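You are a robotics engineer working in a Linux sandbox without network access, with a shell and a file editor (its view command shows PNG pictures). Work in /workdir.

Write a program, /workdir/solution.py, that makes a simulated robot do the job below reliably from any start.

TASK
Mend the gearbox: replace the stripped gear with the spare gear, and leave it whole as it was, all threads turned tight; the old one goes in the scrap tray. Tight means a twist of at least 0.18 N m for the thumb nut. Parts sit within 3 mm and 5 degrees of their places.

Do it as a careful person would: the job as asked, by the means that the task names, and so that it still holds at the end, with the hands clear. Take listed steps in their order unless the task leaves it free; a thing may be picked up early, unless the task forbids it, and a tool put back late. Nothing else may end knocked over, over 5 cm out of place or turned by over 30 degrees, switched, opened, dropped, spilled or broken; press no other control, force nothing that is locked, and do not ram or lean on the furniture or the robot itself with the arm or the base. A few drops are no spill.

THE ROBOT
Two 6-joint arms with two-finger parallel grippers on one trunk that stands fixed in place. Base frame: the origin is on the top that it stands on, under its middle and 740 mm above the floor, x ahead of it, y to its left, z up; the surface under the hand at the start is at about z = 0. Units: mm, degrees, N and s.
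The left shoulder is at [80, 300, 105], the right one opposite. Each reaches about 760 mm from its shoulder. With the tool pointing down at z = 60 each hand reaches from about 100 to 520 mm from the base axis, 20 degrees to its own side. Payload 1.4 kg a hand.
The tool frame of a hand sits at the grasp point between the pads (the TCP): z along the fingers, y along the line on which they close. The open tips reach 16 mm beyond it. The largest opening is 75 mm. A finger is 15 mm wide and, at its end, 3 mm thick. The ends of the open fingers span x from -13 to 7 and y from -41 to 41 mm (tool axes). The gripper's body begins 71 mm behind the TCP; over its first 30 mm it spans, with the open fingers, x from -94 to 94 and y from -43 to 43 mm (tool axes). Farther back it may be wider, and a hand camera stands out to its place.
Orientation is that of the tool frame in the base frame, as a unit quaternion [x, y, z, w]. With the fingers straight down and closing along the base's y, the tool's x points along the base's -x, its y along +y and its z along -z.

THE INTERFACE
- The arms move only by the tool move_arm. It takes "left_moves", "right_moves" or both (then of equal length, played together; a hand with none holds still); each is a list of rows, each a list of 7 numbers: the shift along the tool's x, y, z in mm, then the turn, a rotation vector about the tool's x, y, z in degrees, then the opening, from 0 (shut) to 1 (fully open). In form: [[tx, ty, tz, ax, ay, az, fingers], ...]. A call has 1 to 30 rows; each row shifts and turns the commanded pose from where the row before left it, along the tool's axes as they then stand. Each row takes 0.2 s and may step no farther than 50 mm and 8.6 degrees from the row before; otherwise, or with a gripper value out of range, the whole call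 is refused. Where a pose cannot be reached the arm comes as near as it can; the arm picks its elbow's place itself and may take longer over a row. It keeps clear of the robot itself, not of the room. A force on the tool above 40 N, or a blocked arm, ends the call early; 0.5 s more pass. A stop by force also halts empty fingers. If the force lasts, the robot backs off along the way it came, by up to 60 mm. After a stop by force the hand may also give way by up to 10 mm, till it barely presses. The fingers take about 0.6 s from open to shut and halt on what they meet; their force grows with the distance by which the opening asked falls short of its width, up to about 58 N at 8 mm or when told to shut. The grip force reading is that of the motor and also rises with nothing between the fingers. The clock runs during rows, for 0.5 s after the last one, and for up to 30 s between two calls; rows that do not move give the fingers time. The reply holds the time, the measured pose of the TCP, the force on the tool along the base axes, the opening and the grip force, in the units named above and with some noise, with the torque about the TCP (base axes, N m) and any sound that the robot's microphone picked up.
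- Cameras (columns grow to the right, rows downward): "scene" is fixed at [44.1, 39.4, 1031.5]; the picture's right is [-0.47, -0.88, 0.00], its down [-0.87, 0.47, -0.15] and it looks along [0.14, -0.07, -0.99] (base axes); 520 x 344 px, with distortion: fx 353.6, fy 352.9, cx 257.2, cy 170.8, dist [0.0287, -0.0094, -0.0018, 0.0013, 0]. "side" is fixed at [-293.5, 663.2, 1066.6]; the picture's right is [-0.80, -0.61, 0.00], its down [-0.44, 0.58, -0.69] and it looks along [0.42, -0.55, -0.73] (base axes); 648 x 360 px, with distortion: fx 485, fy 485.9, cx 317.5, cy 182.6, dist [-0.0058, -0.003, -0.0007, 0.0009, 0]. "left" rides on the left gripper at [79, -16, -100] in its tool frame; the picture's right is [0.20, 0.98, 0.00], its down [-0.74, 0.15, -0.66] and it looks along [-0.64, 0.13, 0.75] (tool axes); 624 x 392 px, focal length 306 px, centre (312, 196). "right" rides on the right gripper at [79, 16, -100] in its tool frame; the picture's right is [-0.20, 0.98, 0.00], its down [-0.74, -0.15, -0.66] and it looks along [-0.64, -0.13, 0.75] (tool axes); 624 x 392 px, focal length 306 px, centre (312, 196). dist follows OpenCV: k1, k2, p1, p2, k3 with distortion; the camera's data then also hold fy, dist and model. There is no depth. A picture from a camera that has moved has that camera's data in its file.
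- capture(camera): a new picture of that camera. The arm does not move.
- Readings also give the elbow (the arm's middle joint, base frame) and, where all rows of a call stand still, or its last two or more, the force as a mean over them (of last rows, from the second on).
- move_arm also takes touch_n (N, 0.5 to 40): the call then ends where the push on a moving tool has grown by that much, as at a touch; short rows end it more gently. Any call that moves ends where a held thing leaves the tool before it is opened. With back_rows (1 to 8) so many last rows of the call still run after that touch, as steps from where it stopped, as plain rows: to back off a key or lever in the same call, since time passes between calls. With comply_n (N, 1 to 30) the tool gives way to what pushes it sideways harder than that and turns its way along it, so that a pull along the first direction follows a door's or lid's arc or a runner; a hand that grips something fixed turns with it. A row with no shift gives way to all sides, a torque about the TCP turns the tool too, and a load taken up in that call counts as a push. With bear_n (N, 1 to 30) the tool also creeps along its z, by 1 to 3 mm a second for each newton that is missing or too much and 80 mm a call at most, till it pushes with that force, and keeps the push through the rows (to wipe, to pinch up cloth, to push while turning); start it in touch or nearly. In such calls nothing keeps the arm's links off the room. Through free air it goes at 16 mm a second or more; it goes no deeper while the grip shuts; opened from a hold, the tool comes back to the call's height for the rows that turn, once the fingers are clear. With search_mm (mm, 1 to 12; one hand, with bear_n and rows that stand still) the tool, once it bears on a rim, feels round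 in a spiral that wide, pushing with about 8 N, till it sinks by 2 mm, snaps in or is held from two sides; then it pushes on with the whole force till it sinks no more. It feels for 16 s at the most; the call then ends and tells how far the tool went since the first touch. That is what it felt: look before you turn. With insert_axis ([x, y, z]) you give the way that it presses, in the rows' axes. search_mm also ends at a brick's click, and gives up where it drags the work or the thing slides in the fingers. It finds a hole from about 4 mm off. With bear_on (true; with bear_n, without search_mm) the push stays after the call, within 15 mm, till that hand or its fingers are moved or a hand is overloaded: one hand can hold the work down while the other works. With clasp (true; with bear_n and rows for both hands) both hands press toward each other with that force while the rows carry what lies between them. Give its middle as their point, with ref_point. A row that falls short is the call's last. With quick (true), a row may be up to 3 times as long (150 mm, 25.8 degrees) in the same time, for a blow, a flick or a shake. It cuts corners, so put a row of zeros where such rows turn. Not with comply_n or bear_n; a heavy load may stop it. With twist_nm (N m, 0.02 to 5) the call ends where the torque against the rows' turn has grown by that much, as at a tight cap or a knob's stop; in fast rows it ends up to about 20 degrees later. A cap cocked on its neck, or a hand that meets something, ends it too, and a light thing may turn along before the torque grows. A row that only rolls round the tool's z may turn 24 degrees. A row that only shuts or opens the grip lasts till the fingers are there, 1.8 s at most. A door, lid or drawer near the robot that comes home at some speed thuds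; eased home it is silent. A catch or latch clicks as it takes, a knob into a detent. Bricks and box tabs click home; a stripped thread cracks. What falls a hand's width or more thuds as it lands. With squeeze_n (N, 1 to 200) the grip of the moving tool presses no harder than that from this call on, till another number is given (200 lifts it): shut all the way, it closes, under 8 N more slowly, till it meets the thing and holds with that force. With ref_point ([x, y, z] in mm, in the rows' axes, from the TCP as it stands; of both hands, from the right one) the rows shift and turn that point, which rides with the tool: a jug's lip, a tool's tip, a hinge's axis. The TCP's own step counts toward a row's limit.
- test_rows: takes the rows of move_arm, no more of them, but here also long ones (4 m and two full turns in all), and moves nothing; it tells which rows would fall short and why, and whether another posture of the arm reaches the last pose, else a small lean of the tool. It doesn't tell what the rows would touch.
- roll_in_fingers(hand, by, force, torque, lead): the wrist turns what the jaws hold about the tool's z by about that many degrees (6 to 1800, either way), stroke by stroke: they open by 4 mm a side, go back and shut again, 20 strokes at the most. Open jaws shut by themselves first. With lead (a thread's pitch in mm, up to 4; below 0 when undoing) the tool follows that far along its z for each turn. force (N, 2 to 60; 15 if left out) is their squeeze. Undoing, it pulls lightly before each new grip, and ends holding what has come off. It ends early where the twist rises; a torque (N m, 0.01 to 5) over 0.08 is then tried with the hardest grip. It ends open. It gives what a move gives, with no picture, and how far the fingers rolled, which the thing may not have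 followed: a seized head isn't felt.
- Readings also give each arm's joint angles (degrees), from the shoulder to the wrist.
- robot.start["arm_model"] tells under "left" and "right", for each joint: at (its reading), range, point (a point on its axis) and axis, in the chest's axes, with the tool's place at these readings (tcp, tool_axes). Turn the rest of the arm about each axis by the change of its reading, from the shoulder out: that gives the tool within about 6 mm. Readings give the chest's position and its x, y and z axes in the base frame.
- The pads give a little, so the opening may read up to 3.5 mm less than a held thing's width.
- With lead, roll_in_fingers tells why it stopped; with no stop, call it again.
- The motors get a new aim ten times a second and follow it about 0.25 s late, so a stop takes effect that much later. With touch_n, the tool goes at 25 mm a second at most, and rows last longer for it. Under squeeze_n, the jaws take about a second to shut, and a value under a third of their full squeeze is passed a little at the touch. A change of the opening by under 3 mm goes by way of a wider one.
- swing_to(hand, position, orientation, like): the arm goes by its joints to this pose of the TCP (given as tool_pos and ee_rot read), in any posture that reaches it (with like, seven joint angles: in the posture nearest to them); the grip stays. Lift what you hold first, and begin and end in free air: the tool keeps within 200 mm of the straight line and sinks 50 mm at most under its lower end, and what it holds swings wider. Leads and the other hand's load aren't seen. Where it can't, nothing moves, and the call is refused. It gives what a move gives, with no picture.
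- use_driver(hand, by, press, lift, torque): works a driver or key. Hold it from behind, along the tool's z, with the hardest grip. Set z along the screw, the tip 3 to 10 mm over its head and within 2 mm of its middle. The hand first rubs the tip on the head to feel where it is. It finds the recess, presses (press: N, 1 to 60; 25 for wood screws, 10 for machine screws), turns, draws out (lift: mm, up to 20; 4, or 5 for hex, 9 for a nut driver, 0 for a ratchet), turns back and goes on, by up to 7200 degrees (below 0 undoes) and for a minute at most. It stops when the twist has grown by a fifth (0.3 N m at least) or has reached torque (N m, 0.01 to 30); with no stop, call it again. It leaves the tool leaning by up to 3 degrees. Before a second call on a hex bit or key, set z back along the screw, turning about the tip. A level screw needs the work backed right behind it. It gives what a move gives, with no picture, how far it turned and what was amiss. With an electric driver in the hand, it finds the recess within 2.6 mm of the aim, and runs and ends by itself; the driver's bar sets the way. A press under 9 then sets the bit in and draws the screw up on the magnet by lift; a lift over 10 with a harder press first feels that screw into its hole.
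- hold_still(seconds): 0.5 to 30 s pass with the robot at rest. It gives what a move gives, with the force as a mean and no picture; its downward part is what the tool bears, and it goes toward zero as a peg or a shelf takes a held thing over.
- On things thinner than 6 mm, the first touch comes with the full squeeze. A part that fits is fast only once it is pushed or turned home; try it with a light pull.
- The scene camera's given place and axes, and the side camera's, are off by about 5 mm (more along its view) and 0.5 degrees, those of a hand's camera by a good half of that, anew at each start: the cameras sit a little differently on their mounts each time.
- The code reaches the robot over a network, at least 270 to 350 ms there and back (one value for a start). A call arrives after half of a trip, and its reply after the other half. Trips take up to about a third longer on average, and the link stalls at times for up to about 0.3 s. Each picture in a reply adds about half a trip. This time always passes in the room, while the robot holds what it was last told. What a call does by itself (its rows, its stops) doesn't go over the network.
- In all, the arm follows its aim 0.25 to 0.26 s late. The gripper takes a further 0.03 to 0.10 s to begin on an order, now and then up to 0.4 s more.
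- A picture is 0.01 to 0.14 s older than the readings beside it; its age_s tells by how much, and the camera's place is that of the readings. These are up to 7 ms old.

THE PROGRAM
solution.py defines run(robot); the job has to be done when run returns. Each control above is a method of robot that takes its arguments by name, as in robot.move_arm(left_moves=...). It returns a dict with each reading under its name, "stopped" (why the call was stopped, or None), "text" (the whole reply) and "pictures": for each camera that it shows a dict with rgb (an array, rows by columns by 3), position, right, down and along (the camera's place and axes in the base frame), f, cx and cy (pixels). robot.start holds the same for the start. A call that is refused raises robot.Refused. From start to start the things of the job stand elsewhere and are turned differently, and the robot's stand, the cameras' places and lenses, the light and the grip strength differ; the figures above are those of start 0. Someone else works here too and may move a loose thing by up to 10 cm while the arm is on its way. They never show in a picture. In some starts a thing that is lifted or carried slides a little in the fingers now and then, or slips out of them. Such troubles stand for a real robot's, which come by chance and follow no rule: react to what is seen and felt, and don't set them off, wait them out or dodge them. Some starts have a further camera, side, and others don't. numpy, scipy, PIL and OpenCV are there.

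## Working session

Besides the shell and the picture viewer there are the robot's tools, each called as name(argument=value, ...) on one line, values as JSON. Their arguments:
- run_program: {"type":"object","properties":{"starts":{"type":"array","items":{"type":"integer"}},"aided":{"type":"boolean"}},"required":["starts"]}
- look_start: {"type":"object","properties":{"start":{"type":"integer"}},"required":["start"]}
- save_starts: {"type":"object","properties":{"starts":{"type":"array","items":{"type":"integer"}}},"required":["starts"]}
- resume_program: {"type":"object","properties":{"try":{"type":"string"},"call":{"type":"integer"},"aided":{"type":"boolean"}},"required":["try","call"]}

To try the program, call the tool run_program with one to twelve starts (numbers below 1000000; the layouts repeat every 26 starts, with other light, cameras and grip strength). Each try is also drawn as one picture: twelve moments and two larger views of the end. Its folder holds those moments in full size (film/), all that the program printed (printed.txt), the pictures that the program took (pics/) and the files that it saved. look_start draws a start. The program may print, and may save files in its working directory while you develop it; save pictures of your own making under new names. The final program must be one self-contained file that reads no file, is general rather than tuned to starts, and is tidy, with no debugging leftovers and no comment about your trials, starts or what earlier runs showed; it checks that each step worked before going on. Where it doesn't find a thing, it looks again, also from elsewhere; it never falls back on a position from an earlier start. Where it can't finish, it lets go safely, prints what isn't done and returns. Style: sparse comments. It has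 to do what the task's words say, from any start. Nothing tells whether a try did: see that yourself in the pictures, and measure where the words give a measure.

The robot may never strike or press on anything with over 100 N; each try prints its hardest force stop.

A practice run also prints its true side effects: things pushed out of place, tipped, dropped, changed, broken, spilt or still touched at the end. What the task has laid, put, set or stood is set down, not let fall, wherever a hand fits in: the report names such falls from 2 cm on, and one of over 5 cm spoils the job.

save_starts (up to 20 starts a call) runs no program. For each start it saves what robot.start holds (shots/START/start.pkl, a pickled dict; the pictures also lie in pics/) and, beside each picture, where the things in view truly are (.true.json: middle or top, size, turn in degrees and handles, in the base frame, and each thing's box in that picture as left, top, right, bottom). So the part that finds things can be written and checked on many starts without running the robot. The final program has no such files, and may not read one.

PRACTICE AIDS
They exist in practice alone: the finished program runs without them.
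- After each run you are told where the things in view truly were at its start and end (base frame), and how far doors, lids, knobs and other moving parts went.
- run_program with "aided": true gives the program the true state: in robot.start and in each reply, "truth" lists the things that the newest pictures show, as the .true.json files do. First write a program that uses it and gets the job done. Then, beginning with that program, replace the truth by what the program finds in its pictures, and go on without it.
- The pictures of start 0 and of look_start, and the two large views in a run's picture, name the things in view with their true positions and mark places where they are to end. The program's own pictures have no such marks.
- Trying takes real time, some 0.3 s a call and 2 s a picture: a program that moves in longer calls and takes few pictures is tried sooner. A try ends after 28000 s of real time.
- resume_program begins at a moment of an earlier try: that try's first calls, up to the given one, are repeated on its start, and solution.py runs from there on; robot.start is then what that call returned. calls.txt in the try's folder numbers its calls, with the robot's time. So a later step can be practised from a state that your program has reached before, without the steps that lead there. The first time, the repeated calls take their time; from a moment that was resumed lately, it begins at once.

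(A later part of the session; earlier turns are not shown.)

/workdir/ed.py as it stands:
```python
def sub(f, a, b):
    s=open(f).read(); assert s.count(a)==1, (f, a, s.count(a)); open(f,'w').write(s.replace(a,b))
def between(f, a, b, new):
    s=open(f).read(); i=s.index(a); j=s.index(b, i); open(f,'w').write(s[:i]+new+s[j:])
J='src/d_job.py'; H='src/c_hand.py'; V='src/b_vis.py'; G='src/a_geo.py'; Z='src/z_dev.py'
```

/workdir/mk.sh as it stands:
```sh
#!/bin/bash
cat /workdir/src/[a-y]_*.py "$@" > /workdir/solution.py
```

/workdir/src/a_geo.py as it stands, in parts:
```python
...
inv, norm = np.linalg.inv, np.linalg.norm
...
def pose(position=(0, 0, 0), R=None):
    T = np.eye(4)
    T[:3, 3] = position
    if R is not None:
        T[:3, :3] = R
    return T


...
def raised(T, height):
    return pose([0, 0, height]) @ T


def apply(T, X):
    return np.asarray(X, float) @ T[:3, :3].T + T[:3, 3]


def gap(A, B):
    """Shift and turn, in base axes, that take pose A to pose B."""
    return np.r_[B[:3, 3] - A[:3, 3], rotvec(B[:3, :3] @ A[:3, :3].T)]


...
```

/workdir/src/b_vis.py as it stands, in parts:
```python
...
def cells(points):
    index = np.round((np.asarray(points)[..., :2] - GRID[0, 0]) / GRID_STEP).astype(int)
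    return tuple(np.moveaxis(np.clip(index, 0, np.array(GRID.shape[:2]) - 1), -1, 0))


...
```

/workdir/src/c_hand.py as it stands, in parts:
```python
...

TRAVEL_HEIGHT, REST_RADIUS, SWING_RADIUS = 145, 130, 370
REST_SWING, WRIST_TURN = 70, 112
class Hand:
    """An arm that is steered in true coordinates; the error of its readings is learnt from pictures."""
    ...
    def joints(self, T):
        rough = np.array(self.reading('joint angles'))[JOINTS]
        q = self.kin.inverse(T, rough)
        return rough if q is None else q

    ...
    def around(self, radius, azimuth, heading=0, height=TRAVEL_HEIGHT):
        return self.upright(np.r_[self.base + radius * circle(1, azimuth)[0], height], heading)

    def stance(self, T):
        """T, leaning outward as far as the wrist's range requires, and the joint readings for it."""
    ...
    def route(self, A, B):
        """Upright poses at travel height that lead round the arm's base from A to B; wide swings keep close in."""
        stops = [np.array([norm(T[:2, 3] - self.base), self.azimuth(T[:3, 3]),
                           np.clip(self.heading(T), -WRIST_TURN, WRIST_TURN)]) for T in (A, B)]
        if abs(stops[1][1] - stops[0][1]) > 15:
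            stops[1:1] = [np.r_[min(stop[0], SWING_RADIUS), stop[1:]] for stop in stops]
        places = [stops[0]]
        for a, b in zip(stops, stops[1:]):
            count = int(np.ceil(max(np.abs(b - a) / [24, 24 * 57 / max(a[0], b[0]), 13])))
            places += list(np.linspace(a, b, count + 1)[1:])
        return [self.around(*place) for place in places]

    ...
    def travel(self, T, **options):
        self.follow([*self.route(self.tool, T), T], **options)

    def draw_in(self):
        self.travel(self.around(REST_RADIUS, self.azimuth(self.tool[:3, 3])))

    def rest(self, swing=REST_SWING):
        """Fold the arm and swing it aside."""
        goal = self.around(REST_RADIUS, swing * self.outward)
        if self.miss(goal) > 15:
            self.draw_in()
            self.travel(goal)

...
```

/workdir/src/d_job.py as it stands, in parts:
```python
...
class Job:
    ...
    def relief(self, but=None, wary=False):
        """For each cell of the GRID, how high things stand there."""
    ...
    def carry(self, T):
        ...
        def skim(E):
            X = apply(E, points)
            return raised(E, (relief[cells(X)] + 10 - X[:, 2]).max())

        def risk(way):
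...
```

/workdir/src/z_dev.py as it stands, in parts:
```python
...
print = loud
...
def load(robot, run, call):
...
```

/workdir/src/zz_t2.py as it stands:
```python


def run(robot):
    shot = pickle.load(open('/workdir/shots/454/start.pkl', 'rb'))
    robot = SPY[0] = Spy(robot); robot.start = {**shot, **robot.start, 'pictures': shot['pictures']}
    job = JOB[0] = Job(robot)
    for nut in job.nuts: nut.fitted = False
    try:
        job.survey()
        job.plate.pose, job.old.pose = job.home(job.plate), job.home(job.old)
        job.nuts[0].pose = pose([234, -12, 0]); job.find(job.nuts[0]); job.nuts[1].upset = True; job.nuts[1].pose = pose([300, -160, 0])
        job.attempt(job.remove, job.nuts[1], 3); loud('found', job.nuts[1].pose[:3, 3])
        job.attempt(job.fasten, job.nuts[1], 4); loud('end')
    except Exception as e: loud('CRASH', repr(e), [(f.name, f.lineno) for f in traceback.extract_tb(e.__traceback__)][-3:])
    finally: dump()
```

```bash
cd /workdir && python - <<'E'
from ed import *
sub(H, "TRAVEL_HEIGHT, REST_RADIUS, SWING_RADIUS = 145, 130, 370", "TRAVEL_HEIGHT, REST_RADIUS, TRUNK_RADIUS, SWING_RADIUS = 145, 130, 145, 370")
sub(H, """            stops[1:1] = [np.r_[min(stop[0], SWING_RADIUS), stop[1:]] for stop in stops]
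""", """            past_trunk = any(abs(stop[1]) > 100 for stop in stops)
            stops[1:1] = [np.r_[min(stop[0], TRUNK_RADIUS if past_trunk else SWING_RADIUS), stop[1:]] for stop in stops]
""")
E
./mk.sh src/z_dev.py src/zz_t2.py; awk 'length>120' src/[a-y]_*.py
```

```text
(no output)
```

resume_program(try="046_start454", call=165, aided=true)

```text
start 454: the program ran to its end; ended at 685 s after 180 calls; force stops 0; side effects: none; picture: runs/051_start454/film.png
truly, at the start (base frame, mm): motor pinion middle [330.0, -43.0, 61.0], turned -90.0 degrees; output gear middle [330.0, -114.0, 66.0], turned -90.0 degrees; spare gear middle [218.0, -222.0, 14.0], turned 74.0 degrees; bearing plate middle [330.0, -87.0, 87.0], turned -90.0 degrees; thumb nut middle [330.0, -15.0, 92.0], turned -90.0 degrees; thumb nut middle [330.0, -159.0, 92.0], turned -90.0 degrees; stripped gear middle [330.0, -76.0, 66.0], turned -90.0 degrees; scrap top [361.0, 195.0, 4.0], turned -75.0 degrees; scrap tray middle [361.0, 195.0, 14.0], turned -75.0 degrees; gearbox leaflet middle [533.0, -133.0, 133.0], turned -82.0 degrees; box of circlips middle [700.0, -438.0, 37.0], turned -92.0 degrees; box of motor brushes middle [708.0, -573.0, 37.0], turned -87.0 degrees
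truly, at the end (base frame, mm): motor pinion middle [330.0, -43.0, 61.0], turned -90.0 degrees; output gear middle [330.0, -114.0, 66.0], turned -90.0 degrees; spare gear middle [218.0, -222.0, 14.0], turned 74.0 degrees; bearing plate middle [330.0, -87.0, 87.0], turned -90.0 degrees; thumb nut middle [225.0, -22.0, 7.0], turned -157.0 degrees; thumb nut middle [330.0, -159.0, 91.0], turned -59.0 degrees; stripped gear middle [330.0, -76.0, 66.0], turned -90.0 degrees; scrap top [361.0, 195.0, 4.0], turned -75.0 degrees; gearbox leaflet middle [533.0, -133.0, 133.0], turned -82.0 degrees; scrap tray middle [361.0, 195.0, 14.0], turned -75.0 degrees
[32 431s] found [ -19.77 -206.7     0.19]
[57 466s]   !! ["right hand out of reach, approached as far as the arm can: row 14 (row 14: the arm would meet the robot's body; short by 4.0 mm and 4
[57 466s] the right arm does not get to [ 147. -207.   57.]; trying again
[180 684s] end
```

```bash
cd /workdir && cp old/final_v2.py solution.py
```

```text
(no output)
```

```bash
cd /workdir && python - <<'E'
import pickle, numpy as np
L=pickle.load(open('runs/051_start454/log.pkl','rb'))
for e in L[53:66]:
    if e['name']=='move_arm':
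        p=np.array(e['r']['right_tool_pos']); d=p[:2]-[60,-300]
        print(e['call'], p, round(np.hypot(*d)), round(np.degrees(np.arctan2(d[1],d[0]))), e['r']['right_joint angles'], len(e['kw']['right_moves']), [l for l in e['r']['text'].split('\n') if 'reach' in l])
E
sed -n '/^\[5[0-9] /,/^\[7[0-9] /p' runs/051_start454/trace.txt | cut -c1-150 | head -14
```

```text
54 [ -32.  -220.4   22.3] 122 139 [151.0, -23.7, 0.0, 146.8, 56.7, 89.0, -40.0] 1 []
55 [ -31.2 -220.9   43.7] 121 139 [151.2, -25.4, 0.0, 142.6, 62.9, 89.0, -40.1] 4 []
57 [  38.  -183.5   80.6] 119 101 [107.0, -25.0, 0.0, 134.1, 71.1, 89.1, -21.0] 30 ["right hand out of reach, approached as far as the arm can: row 14 (row 14: the arm would meet the robot's body; short by 4.0 mm and 4.0 degrees)"]
59 [ 326.6 -247.3   56. ] 272 11 [11.3, 11.0, 0.0, 108.2, 60.2, 89.5, -2.2] 22 []
61 [ 325.2 -246.4   51.4] 271 11 [11.5, 11.4, 0.0, 109.0, 59.5, 89.5, -2.0] 2 []
62 [ 325.7 -246.7   47.3] 271 11 [11.4, 11.7, 0.0, 109.5, 58.6, 89.5, -1.9] 2 []
63 [ 325.8 -247.1   43.6] 271 11 [11.3, 11.9, 0.0, 110.1, 57.7, 89.5, -1.9] 2 []
64 [ 325.4 -247.    39.1] 271 11 [11.3, 12.3, 0.0, 110.8, 56.8, 89.5, -1.9] 2 []
65 [ 326.4 -247.    33.9] 272 11 [11.2, 12.8, 0.0, 111.4, 55.7, 89.5, -1.9] 2 []
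66 [ 326.  -247.7   28.8] 271 11 [11.1, 13.2, 0.0, 112.2, 54.6, 89.5, -1.9] 3 []
[50 455s] measure thumb nut True 0.95 70 [-0.67 -0.4   0.35  0.01  0.   -0.  ] [ -19.58 -207.72    3.89] tilt 0.0 ([-27.0, -219.0, 7.0], -171.0, 0)
[53 459s] settle 0.55 [-0.07  0.04 -0.03 -0.05  0.18 -0.28]
[54 460s] close_on thumb nut 24.3 40.2 [ 0.81 -0.33 19.46]
[56 462s] measure thumb nut True 0.88 37 [ 0.52  0.26 -0.13  0.11 -0.06  0.  ] [ -19.47 -207.95   25.1 ] tilt 0.2 ([-28.0, -219.0, 29.0], -170.0, 0)
[57 466s]   !! ["right hand out of reach, approached as far as the arm can: row 14 (row 14: the arm would meet the robot's body; short by 4.0 mm and 4
[57 466s] the right arm does not get to [ 147. -207.   57.]; trying again
[57 466s] == recover thumb nut
[57 466s] == park
[58 466s] free_spot [ 332. -236.    0.] 0
[60 473s] measure thumb nut True 0.86 36 [ 0.12  0.12 -0.26  0.07 -0.15  0.  ] [ 334.13 -240.42   36.64] tilt 0.9 ([326.0, -247.0, 45.0], 12.0, 2)
[71 488s] lower -0.5 [-0.1, 1.2, 0.7] [ 332.75 -239.82   19.4 ] 0
```

```bash
cd /workdir && python - <<'E'
from ed import *
sub(H, """            stops[1:1] = [np.r_[min(stop[0], TRUNK_RADIUS if past_trunk else SWING_RADIUS), stop[1:]] for stop in stops]
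""", """            stops[1:1] = [np.r_[TRUNK_RADIUS if past_trunk else min(stop[0], SWING_RADIUS), stop[1:]] for stop in stops]
""")
E
cat > src/zz_probe.py <<'E'


def run(robot):
    hand = Hand(robot, 'right')
    Hand(robot, 'left').rest()
    hand.draw_in()
    out = []
    for azimuth in (70, 101, 118):
      hand.travel(hand.around(130, azimuth))
      line = f'{azimuth}'
      for z in (55, 145):
        line += f' | z{z}'
        for radius in (135, 145, 155):
            line += f' r{radius} '
            for heading in range(-105, 106, 30):
                T = hand.around(radius, azimuth, heading, z)
                aims = [hand.stance(E)[1] for E in (hand.around(130, azimuth, heading), T)]
                way = [hand.command, *map(hand.kin.forward, (*np.linspace(hand.joints(hand.command), aims[0], 3)[1:], aims[1]))]
                rows = [[*np.round(gap(pose(), inv(A) @ B), 1).tolist(), 1] for A, B in zip(way, way[1:])]
                line += '.' if 'every row' in robot.test_rows(right_moves=rows)['text'] else 'X'
      out.append(line)
    print('\n'.join(out))
E
./mk.sh src/zz_probe.py
```

```text
(no output)
```

run_program(starts=[454], aided=true)

```text
start 454: the program ran to its end; ended at 81 s after 150 calls; force stops 0; side effects: none; picture: runs/052_start454/film.png
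truly, at the start (base frame, mm): motor pinion middle [330.0, -43.0, 61.0], turned -90.0 degrees; output gear middle [330.0, -114.0, 66.0], turned -90.0 degrees; spare gear middle [218.0, -222.0, 14.0], turned 74.0 degrees; bearing plate middle [330.0, -87.0, 87.0], turned -90.0 degrees; thumb nut middle [330.0, -15.0, 92.0], turned -90.0 degrees; thumb nut middle [330.0, -159.0, 92.0], turned -90.0 degrees; stripped gear middle [330.0, -76.0, 66.0], turned -90.0 degrees; scrap top [361.0, 195.0, 4.0], turned -75.0 degrees; scrap tray middle [361.0, 195.0, 14.0], turned -75.0 degrees; gearbox leaflet middle [533.0, -133.0, 133.0], turned -82.0 degrees; box of circlips middle [700.0, -438.0, 37.0], turned -92.0 degrees; box of motor brushes middle [708.0, -573.0, 37.0], turned -87.0 degrees
truly, at the end (base frame, mm): motor pinion middle [330.0, -43.0, 61.0], turned -90.0 degrees; output gear middle [330.0, -114.0, 66.0], turned -90.0 degrees; spare gear middle [218.0, -222.0, 14.0], turned 74.0 degrees; bearing plate middle [330.0, -87.0, 87.0], turned -90.0 degrees; thumb nut middle [330.0, -15.0, 92.0], turned -90.0 degrees; thumb nut middle [330.0, -159.0, 92.0], turned -90.0 degrees; stripped gear middle [330.0, -76.0, 66.0], turned -90.0 degrees; scrap top [361.0, 195.0, 4.0], turned -75.0 degrees; scrap tray middle [361.0, 195.0, 14.0], turned -75.0 degrees
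70 | z55 r135 XX..XXXX r145 X...XXXX r155 ........ | z145 r135 ........ r145 ........ r155 ........
101 | z55 r135 XXX.X.XX r145 XXX.X.XX r155 XX.....X | z145 r135 ........ r145 ........ r155 ........
118 | z55 r135 XXX.X..X r145 ....X... r155 ........ | z145 r135 ........ r145 ........ r155 ........
```

```bash
cd /workdir && cp old/final_v2.py solution.py
```

```text
(no output)
```

```bash
cd /workdir && python - <<'E'
from ed import *
sub(J, """            X = apply(E, points)
            return raised(E, (relief[cells(X)] + 10 - X[:, 2]).max())
""", """            X, least = apply(E, points), TRAVEL_HEIGHT * (norm(E[:2, 3] - hand.base) < TRUNK_RADIUS + 10)
            return raised(E, max((relief[cells(X)] + 10 - X[:, 2]).max(), least - E[2, 3]))
""")
E
./mk.sh src/z_dev.py src/zz_t2.py; awk 'length>120' src/[a-y]_*.py; sed -i 's/job.attempt(job.fasten, job.nuts\[1\], 4)/job.fetch(job.nuts[1]); job.thread_on(STUD_TOP, 1.5, job.crosswise)/' src/zz_t2.py; ./mk.sh src/z_dev.py src/zz_t2.py
```

```text
(no output)
```

resume_program(try="046_start454", call=165, aided=true)

```text
start 454: the program ran to its end; ended at 494 s after 73 calls; force stops 0; side effects: sd nut2 is still touched; picture: runs/053_start454/film.png
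truly, at the start (base frame, mm): motor pinion middle [330.0, -43.0, 61.0], turned -90.0 degrees; output gear middle [330.0, -114.0, 66.0], turned -90.0 degrees; spare gear middle [218.0, -222.0, 14.0], turned 74.0 degrees; bearing plate middle [330.0, -87.0, 87.0], turned -90.0 degrees; thumb nut middle [330.0, -15.0, 92.0], turned -90.0 degrees; thumb nut middle [330.0, -159.0, 92.0], turned -90.0 degrees; stripped gear middle [330.0, -76.0, 66.0], turned -90.0 degrees; scrap top [361.0, 195.0, 4.0], turned -75.0 degrees; scrap tray middle [361.0, 195.0, 14.0], turned -75.0 degrees; gearbox leaflet middle [533.0, -133.0, 133.0], turned -82.0 degrees; box of circlips middle [700.0, -438.0, 37.0], turned -92.0 degrees; box of motor brushes middle [708.0, -573.0, 37.0], turned -87.0 degrees
truly, at the end (base frame, mm): motor pinion middle [330.0, -43.0, 61.0], turned -90.0 degrees; output gear middle [330.0, -114.0, 66.0], turned -90.0 degrees; spare gear middle [218.0, -222.0, 14.0], turned 74.0 degrees; bearing plate middle [330.0, -87.0, 87.0], turned -90.0 degrees; thumb nut middle [225.0, -22.0, 7.0], turned -157.0 degrees; thumb nut middle [330.0, -159.0, 99.0], turned -13.0 degrees; stripped gear middle [330.0, -76.0, 66.0], turned -90.0 degrees; scrap top [361.0, 195.0, 4.0], turned -75.0 degrees; gearbox leaflet middle [533.0, -133.0, 133.0], turned -82.0 degrees; scrap tray middle [361.0, 195.0, 14.0], turned -75.0 degrees
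[32 432s] found [ -20.65 -206.4     1.18]
[73 494s] end
```

```bash
cd /workdir && ./mk.sh; diff solution.py old/final_v2.py
```

```text
620c620
< TRAVEL_HEIGHT, REST_RADIUS, TRUNK_RADIUS, SWING_RADIUS = 145, 130, 145, 370
---
> TRAVEL_HEIGHT, REST_RADIUS, SWING_RADIUS = 145, 130, 370
807,808c807
<             past_trunk = any(abs(stop[1]) > 100 for stop in stops)
<             stops[1:1] = [np.r_[TRUNK_RADIUS if past_trunk else min(stop[0], SWING_RADIUS), stop[1:]] for stop in stops]
---
>             stops[1:1] = [np.r_[min(stop[0], SWING_RADIUS), stop[1:]] for stop in stops]
950,952d948
<         for hand in () if wary else self.hands:  # what is not table close behind an arm is the floor
<             rear = (GRID[..., 0] < hand.base[0] - 60) & (norm(GRID - hand.base, axis=2) < 250)
<             relief[rear] = np.minimum(relief[rear], 2)
1367,1368c1363,1364
<             X, least = apply(E, points), TRAVEL_HEIGHT * (norm(E[:2, 3] - hand.base) < TRUNK_RADIUS + 10)
<             return raised(E, max((relief[cells(X)] + 10 - X[:, 2]).max(), least - E[2, 3]))
---
>             X = apply(E, points)
>             return raised(E, (relief[cells(X)] + 10 - X[:, 2]).max())
```

run_program(starts=[462,463,464,465,466,467,468,469,470,471,472,473])

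```text
start 462: the program ran to its end; ended at 910 s after 500 calls; force stops 0; side effects: none; picture: runs/054_start462/film.png
truly, at the start (base frame, mm): motor pinion middle [330.0, -43.0, 61.0], turned -90.0 degrees; output gear middle [330.0, -114.0, 66.0], turned -90.0 degrees; spare gear middle [291.0, -277.0, 14.0], turned 115.0 degrees; bearing plate middle [330.0, -87.0, 87.0], turned -90.0 degrees; thumb nut middle [330.0, -15.0, 92.0], turned -90.0 degrees; thumb nut middle [330.0, -159.0, 92.0], turned -90.0 degrees; stripped gear middle [330.0, -76.0, 66.0], turned -90.0 degrees; scrap top [333.0, 186.0, 4.0], turned -102.0 degrees; scrap tray middle [333.0, 186.0, 14.0], turned -102.0 degrees; gearbox leaflet middle [568.0, 38.0, 133.0], turned -95.0 degrees; box of circlips middle [700.0, -438.0, 37.0], turned -92.0 degrees; box of motor brushes middle [708.0, -573.0, 37.0], turned -87.0 degrees
truly, at the end (base frame, mm): output gear middle [330.0, -114.0, 66.0], turned -91.0 degrees; spare gear middle [330.0, -76.0, 66.0], turned 115.0 degrees; bearing plate middle [330.0, -87.0, 87.0], turned -90.0 degrees; thumb nut middle [330.0, -15.0, 91.0], turned 107.0 degrees; thumb nut middle [330.0, -159.0, 91.0], turned 113.0 degrees; stripped gear middle [340.0, 197.0, 18.0], turned -30.0 degrees; scrap top [334.0, 187.0, 4.0], turned -102.0 degrees; scrap tray middle [334.0, 187.0, 14.0], turned -102.0 degrees

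start 463: the program ran to its end; ended at 917 s after 505 calls; force stops 0; side effects: none; picture: runs/054_start463/film.png
truly, at the start (base frame, mm): motor pinion middle [380.0, 196.0, 61.0], turned -135.0 degrees; output gear middle [329.0, 146.0, 66.0], turned -135.0 degrees; spare gear middle [311.0, -20.0, 14.0], turned 19.0 degrees; bearing plate middle [349.0, 165.0, 87.0], turned -135.0 degrees; thumb nut middle [400.0, 216.0, 92.0], turned -135.0 degrees; thumb nut middle [298.0, 114.0, 92.0], turned -135.0 degrees; stripped gear middle [356.0, 172.0, 66.0], turned -135.0 degrees; scrap top [477.0, 365.0, 4.0], turned 50.0 degrees; scrap tray middle [477.0, 365.0, 14.0], turned 50.0 degrees; box of circlips middle [362.0, -345.0, 37.0], turned -137.0 degrees; box of motor brushes middle [273.0, -446.0, 37.0], turned -132.0 degrees; gearbox leaflet middle [600.0, 17.0, 133.0], turned -144.0 degrees
truly, at the end (base frame, mm): motor pinion middle [380.0, 196.0, 61.0], turned -136.0 degrees; output gear middle [329.0, 146.0, 66.0], turned -135.0 degrees; spare gear middle [356.0, 172.0, 66.0], turned 72.0 degrees; bearing plate middle [348.0, 165.0, 87.0], turned -135.0 degrees; thumb nut middle [400.0, 216.0, 91.0], turned 85.0 degrees; thumb nut middle [298.0, 114.0, 91.0], turned 91.0 degrees; stripped gear middle [477.0, 365.0, 18.0], turned -83.0 degrees; scrap top [477.0, 365.0, 4.0], turned 50.0 degrees; box of motor brushes middle [273.0, -446.0, 37.0], turned -132.0 degrees; box of circlips middle [362.0, -345.0, 37.0], turned -137.0 degrees; scrap tray middle [477.0, 365.0, 14.0], turned 50.0 degrees

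start 464: the program ran to its end; ended at 892 s after 527 calls; force stops 0; side effects: none; picture: runs/054_start464/film.png
truly, at the start (base frame, mm): motor pinion middle [380.0, 196.0, 61.0], turned -135.0 degrees; output gear middle [329.0, 146.0, 66.0], turned -135.0 degrees; spare gear middle [40.0, 118.0, 14.0], turned -109.0 degrees; bearing plate middle [349.0, 165.0, 87.0], turned -135.0 degrees; thumb nut middle [400.0, 216.0, 92.0], turned -135.0 degrees; thumb nut middle [298.0, 114.0, 92.0], turned -135.0 degrees; stripped gear middle [356.0, 172.0, 66.0], turned -135.0 degrees; scrap top [484.0, 282.0, 4.0], turned -36.0 degrees; scrap tray middle [484.0, 282.0, 14.0], turned -36.0 degrees; box of circlips middle [362.0, -345.0, 37.0], turned -137.0 degrees; box of motor brushes middle [273.0, -446.0, 37.0], turned -132.0 degrees; gearbox leaflet middle [596.0, 31.0, 133.0], turned -138.0 degrees
truly, at the end (base frame, mm): motor pinion middle [380.0, 196.0, 61.0], turned -139.0 degrees; output gear middle [329.0, 145.0, 66.0], turned -140.0 degrees; spare gear middle [356.0, 172.0, 66.0], turned -119.0 degrees; bearing plate middle [349.0, 165.0, 87.0], turned -135.0 degrees; thumb nut middle [400.0, 216.0, 91.0], turned 88.0 degrees; thumb nut middle [298.0, 114.0, 91.0], turned 89.0 degrees; stripped gear middle [484.0, 283.0, 18.0], turned -94.0 degrees; scrap top [484.0, 282.0, 4.0], turned -36.0 degrees; box of motor brushes middle [273.0, -446.0, 37.0], turned -132.0 degrees; box of circlips middle [362.0, -345.0, 37.0], turned -137.0 degrees; scrap tray middle [484.0, 282.0, 14.0], turned -36.0 degrees

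start 465: the program ran to its end; ended at 913 s after 487 calls; force stops 0; side effects: none; picture: runs/054_start465/film.png
truly, at the start (base frame, mm): motor pinion middle [280.0, -43.0, 61.0], turned -90.0 degrees; output gear middle [280.0, -114.0, 66.0], turned -90.0 degrees; spare gear middle [229.0, -389.0, 14.0], turned -134.0 degrees; bearing plate middle [280.0, -87.0, 87.0], turned -90.0 degrees; thumb nut middle [280.0, -15.0, 92.0], turned -90.0 degrees; thumb nut middle [280.0, -159.0, 92.0], turned -90.0 degrees; stripped gear middle [280.0, -76.0, 66.0], turned -90.0 degrees; scrap top [293.0, 200.0, 4.0], turned -104.0 degrees; scrap tray middle [293.0, 200.0, 14.0], turned -104.0 degrees; box of circlips middle [650.0, -438.0, 37.0], turned -92.0 degrees; gearbox leaflet middle [559.0, 13.0, 133.0], turned -102.0 degrees; box of motor brushes middle [658.0, -573.0, 37.0], turned -87.0 degrees
truly, at the end (base frame, mm): motor pinion middle [280.0, -43.0, 61.0], turned -90.0 degrees; output gear middle [280.0, -114.0, 66.0], turned -89.0 degrees; spare gear middle [280.0, -76.0, 66.0], turned -148.0 degrees; bearing plate middle [280.0, -87.0, 87.0], turned -90.0 degrees; thumb nut middle [280.0, -15.0, 91.0], turned 112.0 degrees; thumb nut middle [280.0, -159.0, 91.0], turned 110.0 degrees; stripped gear middle [296.0, 208.0, 18.0], turned -27.0 degrees; scrap top [293.0, 201.0, 4.0], turned -104.0 degrees; scrap tray middle [293.0, 201.0, 14.0], turned -104.0 degrees; cross screwdriver middle [390.0, 749.0, 101.0], turned -90.0 degrees

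start 466: the program ran to its end; ended at 881 s after 497 calls; force stops 0; side effects: none; picture: runs/054_start466/film.png
truly, at the start (base frame, mm): output gear middle [280.0, -114.0, 66.0], turned -90.0 degrees; spare gear middle [273.0, -277.0, 14.0], turned 140.0 degrees; bearing plate middle [280.0, -87.0, 87.0], turned -90.0 degrees; thumb nut middle [280.0, -15.0, 92.0], turned -90.0 degrees; thumb nut middle [280.0, -159.0, 92.0], turned -90.0 degrees; stripped gear middle [280.0, -76.0, 66.0], turned -90.0 degrees; scrap top [375.0, 194.0, 4.0], turned -67.0 degrees; scrap tray middle [375.0, 194.0, 14.0], turned -67.0 degrees; gearbox leaflet middle [618.0, -113.0, 133.0], turned -90.0 degrees; box of circlips middle [650.0, -438.0, 37.0], turned -92.0 degrees; box of motor brushes middle [658.0, -573.0, 37.0], turned -87.0 degrees
truly, at the end (base frame, mm): output gear middle [280.0, -114.0, 66.0], turned -90.0 degrees; spare gear middle [280.0, -76.0, 66.0], turned 136.0 degrees; bearing plate middle [280.0, -87.0, 87.0], turned -90.0 degrees; thumb nut middle [280.0, -15.0, 91.0], turned 103.0 degrees; thumb nut middle [280.0, -159.0, 91.0], turned 108.0 degrees; stripped gear middle [379.0, 200.0, 18.0], turned -33.0 degrees; scrap top [376.0, 196.0, 4.0], turned -67.0 degrees; scrap tray middle [376.0, 196.0, 14.0], turned -67.0 degrees

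start 467: the program ran to its end; ended at 896 s after 508 calls; force stops 0; side effects: none; picture: runs/054_start467/film.png
truly, at the start (base frame, mm): output gear middle [349.0, -166.0, 66.0], turned -45.0 degrees; spare gear middle [195.0, -342.0, 14.0], turned -116.0 degrees; bearing plate middle [330.0, -146.0, 87.0], turned -45.0 degrees; thumb nut middle [279.0, -95.0, 92.0], turned -45.0 degrees; thumb nut middle [381.0, -197.0, 92.0], turned -45.0 degrees; stripped gear middle [323.0, -139.0, 66.0], turned -45.0 degrees; scrap top [169.0, -10.0, 4.0], turned -21.0 degrees; gearbox leaflet middle [441.0, 31.0, 133.0], turned -55.0 degrees; scrap tray middle [169.0, -10.0, 14.0], turned -21.0 degrees
truly, at the end (base frame, mm): output gear middle [349.0, -166.0, 66.0], turned -45.0 degrees; spare gear middle [323.0, -139.0, 66.0], turned 30.0 degrees; bearing plate middle [330.0, -146.0, 87.0], turned -45.0 degrees; thumb nut middle [279.0, -95.0, 91.0], turned -164.0 degrees; thumb nut middle [381.0, -197.0, 91.0], turned -145.0 degrees; stripped gear middle [167.0, -8.0, 18.0], turned -23.0 degrees; scrap top [169.0, -10.0, 4.0], turned -21.0 degrees; cross screwdriver middle [-183.0, 522.0, 101.0], turned -45.0 degrees; tool block middle [-212.0, 552.0, 35.0], turned -45.0 degrees; track roller middle [-325.0, 502.0, 12.0], turned -45.0 degrees; scrap tray middle [169.0, -10.0, 14.0], turned -21.0 degrees

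start 468: the program ran to its end; ended at 957 s after 524 calls; force stops 0; side effects: none; picture: runs/054_start468/film.png
truly, at the start (base frame, mm): motor pinion middle [280.0, -93.0, 61.0], turned -90.0 degrees; output gear middle [280.0, -164.0, 66.0], turned -90.0 degrees; spare gear middle [268.0, -291.0, 14.0], turned 103.0 degrees; bearing plate middle [280.0, -137.0, 87.0], turned -90.0 degrees; thumb nut middle [280.0, -65.0, 92.0], turned -90.0 degrees; thumb nut middle [280.0, -209.0, 92.0], turned -90.0 degrees; stripped gear middle [280.0, -126.0, 66.0], turned -90.0 degrees; scrap top [145.0, 133.0, 4.0], turned -123.0 degrees; gearbox leaflet middle [520.0, -37.0, 133.0], turned -83.0 degrees; scrap tray middle [145.0, 133.0, 14.0], turned -123.0 degrees; box of circlips middle [650.0, -488.0, 37.0], turned -92.0 degrees; box of motor brushes middle [658.0, -623.0, 37.0], turned -87.0 degrees
truly, at the end (base frame, mm): motor pinion middle [280.0, -93.0, 61.0], turned -92.0 degrees; output gear middle [280.0, -164.0, 66.0], turned -90.0 degrees; spare gear middle [280.0, -126.0, 66.0], turned 114.0 degrees; bearing plate middle [280.0, -137.0, 87.0], turned -90.0 degrees; thumb nut middle [280.0, -65.0, 91.0], turned 109.0 degrees; thumb nut middle [280.0, -209.0, 91.0], turned 113.0 degrees; stripped gear middle [146.0, 132.0, 18.0], turned -12.0 degrees; scrap top [145.0, 133.0, 4.0], turned -123.0 degrees; scrap tray middle [145.0, 133.0, 14.0], turned -123.0 degrees; tool block middle [390.0, 740.0, 35.0], turned -90.0 degrees
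the bearing plate is no longer where it was seen; trying again

start 469: the program ran to its end; ended at 929 s after 529 calls; force stops 0; side effects: none; picture: runs/054_start469/film.png
truly, at the start (base frame, mm): motor pinion middle [299.0, -115.0, 61.0], turned -45.0 degrees; output gear middle [349.0, -166.0, 66.0], turned -45.0 degrees; spare gear middle [352.0, -379.0, 14.0], turned -124.0 degrees; bearing plate middle [330.0, -146.0, 87.0], turned -45.0 degrees; thumb nut middle [279.0, -95.0, 92.0], turned -45.0 degrees; thumb nut middle [381.0, -197.0, 92.0], turned -45.0 degrees; stripped gear middle [323.0, -139.0, 66.0], turned -45.0 degrees; scrap top [161.0, -19.0, 4.0], turned -104.0 degrees; gearbox leaflet middle [485.0, 14.0, 133.0], turned -48.0 degrees; scrap tray middle [161.0, -19.0, 14.0], turned -104.0 degrees
truly, at the end (base frame, mm): motor pinion middle [299.0, -115.0, 61.0], turned -38.0 degrees; output gear middle [349.0, -166.0, 66.0], turned -40.0 degrees; spare gear middle [323.0, -139.0, 66.0], turned -62.0 degrees; bearing plate middle [330.0, -146.0, 87.0], turned -45.0 degrees; thumb nut middle [279.0, -95.0, 91.0], turned -159.0 degrees; thumb nut middle [381.0, -197.0, 91.0], turned -146.0 degrees; stripped gear middle [161.0, -17.0, 18.0], turned -21.0 degrees; scrap top [161.0, -19.0, 4.0], turned -104.0 degrees; cross screwdriver middle [-183.0, 522.0, 101.0], turned -45.0 degrees; tool block middle [-212.0, 552.0, 35.0], turned -45.0 degrees; electric cross screwdriver middle [-243.0, 581.0, 159.0], turned -45.0 degrees; scrap tray middle [161.0, -19.0, 14.0], turned -104.0 degrees; track roller middle [-325.0, 502.0, 12.0], turned -45.0 degrees

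start 470: the program ran to its end; ended at 896 s after 505 calls; force stops 0; side effects: none; picture: runs/054_start470/film.png
truly, at the start (base frame, mm): motor pinion middle [380.0, 196.0, 61.0], turned -135.0 degrees; output gear middle [329.0, 146.0, 66.0], turned -135.0 degrees; spare gear middle [163.0, 73.0, 14.0], turned 96.0 degrees; bearing plate middle [349.0, 165.0, 87.0], turned -135.0 degrees; thumb nut middle [400.0, 216.0, 92.0], turned -135.0 degrees; thumb nut middle [298.0, 114.0, 92.0], turned -135.0 degrees; stripped gear middle [356.0, 172.0, 66.0], turned -135.0 degrees; scrap top [540.0, 256.0, 4.0], turned -117.0 degrees; box of circlips middle [362.0, -345.0, 37.0], turned -137.0 degrees; box of motor brushes middle [273.0, -446.0, 37.0], turned -132.0 degrees; scrap tray middle [540.0, 256.0, 14.0], turned -117.0 degrees; gearbox leaflet middle [552.0, -19.0, 133.0], turned -128.0 degrees
truly, at the end (base frame, mm): motor pinion middle [380.0, 196.0, 61.0], turned -125.0 degrees; output gear middle [329.0, 146.0, 66.0], turned -136.0 degrees; spare gear middle [356.0, 172.0, 66.0], turned 126.0 degrees; bearing plate middle [348.0, 165.0, 87.0], turned -135.0 degrees; thumb nut middle [400.0, 216.0, 91.0], turned 85.0 degrees; thumb nut middle [298.0, 114.0, 91.0], turned 90.0 degrees; stripped gear middle [542.0, 255.0, 18.0], turned -99.0 degrees; scrap top [540.0, 256.0, 4.0], turned -117.0 degrees; box of motor brushes middle [273.0, -446.0, 37.0], turned -132.0 degrees; box of circlips middle [362.0, -345.0, 37.0], turned -137.0 degrees

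start 471: the program ran to its end; ended at 893 s after 524 calls; force stops 0; side effects: none; picture: runs/054_start471/film.png
truly, at the start (base frame, mm): motor pinion middle [380.0, 196.0, 61.0], turned -135.0 degrees; output gear middle [329.0, 146.0, 66.0], turned -135.0 degrees; spare gear middle [257.0, 362.0, 14.0], turned 164.0 degrees; bearing plate middle [349.0, 165.0, 87.0], turned -135.0 degrees; thumb nut middle [400.0, 216.0, 92.0], turned -135.0 degrees; thumb nut middle [298.0, 114.0, 92.0], turned -135.0 degrees; stripped gear middle [356.0, 172.0, 66.0], turned -135.0 degrees; scrap top [487.0, 332.0, 4.0], turned 121.0 degrees; scrap tray middle [487.0, 332.0, 14.0], turned 121.0 degrees; box of circlips middle [362.0, -345.0, 37.0], turned -137.0 degrees; box of motor brushes middle [273.0, -446.0, 37.0], turned -132.0 degrees; gearbox leaflet middle [621.0, 69.0, 133.0], turned -121.0 degrees
truly, at the end (base frame, mm): motor pinion middle [380.0, 196.0, 61.0], turned -134.0 degrees; output gear middle [329.0, 145.0, 66.0], turned -139.0 degrees; spare gear middle [356.0, 172.0, 66.0], turned 104.0 degrees; bearing plate middle [349.0, 164.0, 87.0], turned -135.0 degrees; thumb nut middle [400.0, 216.0, 91.0], turned 95.0 degrees; thumb nut middle [298.0, 114.0, 91.0], turned 92.0 degrees; stripped gear middle [488.0, 334.0, 18.0], turned -89.0 degrees; scrap top [487.0, 332.0, 4.0], turned 121.0 degrees; box of motor brushes middle [273.0, -446.0, 37.0], turned -132.0 degrees; box of circlips middle [362.0, -345.0, 37.0], turned -137.0 degrees; scrap tray middle [487.0, 332.0, 14.0], turned 121.0 degrees

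start 472: the program ran to its end; ended at 920 s after 496 calls; force stops 0; side effects: none; picture: runs/054_start472/film.png
truly, at the start (base frame, mm): output gear middle [230.0, -164.0, 66.0], turned -90.0 degrees; spare gear middle [311.0, -361.0, 14.0], turned -127.0 degrees; bearing plate middle [230.0, -137.0, 87.0], turned -90.0 degrees; thumb nut middle [230.0, -65.0, 92.0], turned -90.0 degrees; thumb nut middle [230.0, -209.0, 92.0], turned -90.0 degrees; stripped gear middle [230.0, -126.0, 66.0], turned -90.0 degrees; scrap top [103.0, 126.0, 4.0], turned -63.0 degrees; box of circlips middle [600.0, -488.0, 37.0], turned -92.0 degrees; gearbox leaflet middle [537.0, -24.0, 133.0], turned -86.0 degrees; scrap tray middle [103.0, 126.0, 14.0], turned -63.0 degrees; box of motor brushes middle [608.0, -623.0, 37.0], turned -87.0 degrees; cross screwdriver middle [340.0, 699.0, 101.0], turned -90.0 degrees
truly, at the end (base frame, mm): output gear middle [230.0, -164.0, 66.0], turned -89.0 degrees; spare gear middle [230.0, -126.0, 66.0], turned -94.0 degrees; bearing plate middle [230.0, -137.0, 87.0], turned -90.0 degrees; thumb nut middle [230.0, -65.0, 91.0], turned 101.0 degrees; thumb nut middle [230.0, -209.0, 91.0], turned 106.0 degrees; stripped gear middle [103.0, 126.0, 18.0], turned -8.0 degrees; scrap top [103.0, 126.0, 4.0], turned -63.0 degrees; scrap tray middle [103.0, 126.0, 14.0], turned -63.0 degrees; cross screwdriver middle [340.0, 699.0, 101.0], turned -90.0 degrees; tool block middle [340.0, 740.0, 35.0], turned -90.0 degrees

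start 473: the program ran to its end; ended at 1091 s after 650 calls; force stops 0; side effects: none; picture: runs/054_start473/film.png
truly, at the start (base frame, mm): motor pinion middle [309.0, 125.0, 61.0], turned -135.0 degrees; output gear middle [259.0, 75.0, 66.0], turned -135.0 degrees; spare gear middle [148.0, -54.0, 14.0], turned 60.0 degrees; bearing plate middle [278.0, 94.0, 87.0], turned -135.0 degrees; thumb nut middle [329.0, 145.0, 92.0], turned -135.0 degrees; thumb nut middle [227.0, 43.0, 92.0], turned -135.0 degrees; stripped gear middle [285.0, 102.0, 66.0], turned -135.0 degrees; scrap top [386.0, 307.0, 4.0], turned -165.0 degrees; scrap tray middle [386.0, 307.0, 14.0], turned -165.0 degrees; box of circlips middle [292.0, -415.0, 37.0], turned -137.0 degrees; gearbox leaflet middle [576.0, -18.0, 133.0], turned -147.0 degrees; box of motor brushes middle [202.0, -517.0, 37.0], turned -132.0 degrees
truly, at the end (base frame, mm): motor pinion middle [309.0, 125.0, 61.0], turned -153.0 degrees; output gear middle [259.0, 75.0, 66.0], turned -136.0 degrees; spare gear middle [286.0, 102.0, 66.0], turned 101.0 degrees; bearing plate middle [278.0, 94.0, 87.0], turned -135.0 degrees; thumb nut middle [329.0, 145.0, 91.0], turned 64.0 degrees; thumb nut middle [227.0, 43.0, 91.0], turned 87.0 degrees; stripped gear middle [387.0, 309.0, 18.0], turned -91.0 degrees; scrap top [386.0, 307.0, 4.0], turned -165.0 degrees; box of circlips middle [292.0, -415.0, 37.0], turned -137.0 degrees; box of motor brushes middle [202.0, -517.0, 37.0], turned -132.0 degrees; scrap tray middle [386.0, 307.0, 14.0], turned -165.0 degrees
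the thumb nut slipped out of the fingers; trying again
```

View /workdir/runs/054_start473/film.png

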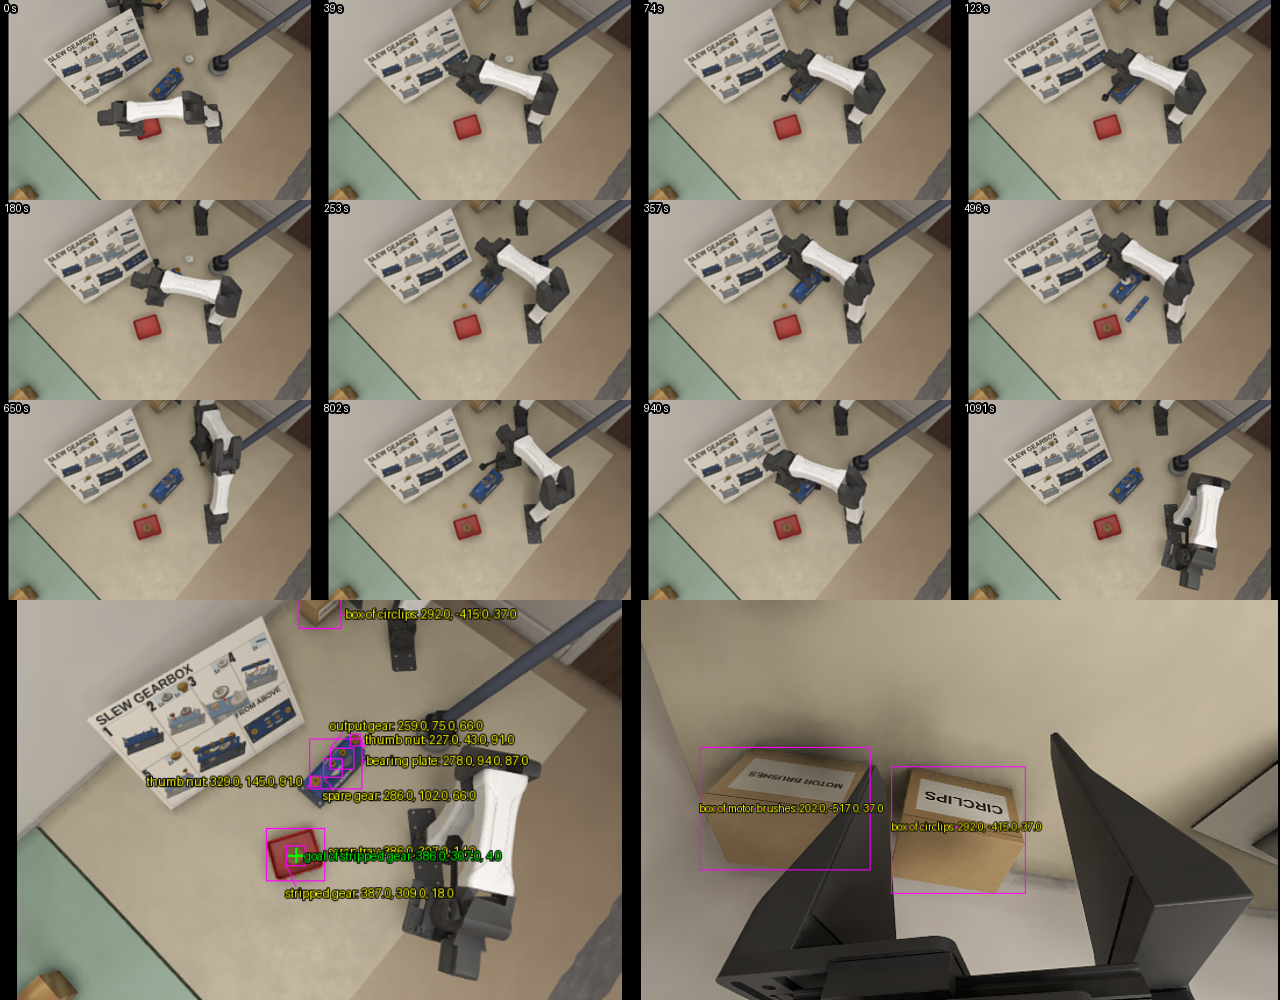

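```bash
cd /workdir && cp solution.py old/final_v3.py && cp -r src old/src_v3 && cmp solution.py runs/054_start473/solution.py && echo same && grep -nE "open\(|pickle|truth|imwrite|start [0-9]|TODO" solution.py; sed -n 1,22p solution.py; grep -c "#" solution.py; grep -n "  # " solution.py; for s in 462 463 464 465 466 467 468 469 470 471 472 473; do echo -n "$s: "; tr '\n' '|' < runs/054_start$s/printed.txt; echo; done
```

```text
same
"""Replace the stripped gear of the gearbox. Units are mm, degrees and N; poses are 4x4 matrices."""
import re
from collections import namedtuple
from contextlib import suppress
from functools import lru_cache
from itertools import combinations, cycle, islice, product

import cv2
import numpy as np
from scipy.ndimage import maximum_filter1d
from scipy.spatial.transform import Rotation

inv, norm = np.linalg.inv, np.linalg.norm


class Trouble(Exception):
    """A step cannot be finished."""


class OutOfReach(Trouble):
    pass

16
125:JOINTS = [0, 1, 3, 4, 5, 6]  # the third reading is of a joint that is locked
906:    # ------------------------------------------------------------ seeing
950:        for hand in () if wary else self.hands:  # what is not table close behind an arm is the floor
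1166:            return self.over_tray(part.pose[:3, 3])  # the tray's walls hide it or tint it red
1257:    # ------------------------------------------------------------ taking and leaving
1607:    # ------------------------------------------------------------ the thumb nuts
1682:    # ------------------------------------------------------------ fitting
1733:    # ------------------------------------------------------------ the steps
462: 
463: 
464: 
465: 
466: 
467: 
468: the bearing plate is no longer where it was seen; trying again|
469: 
470: 
471: 
472: 
473: the thumb nut slipped out of the fingers; trying again|
```

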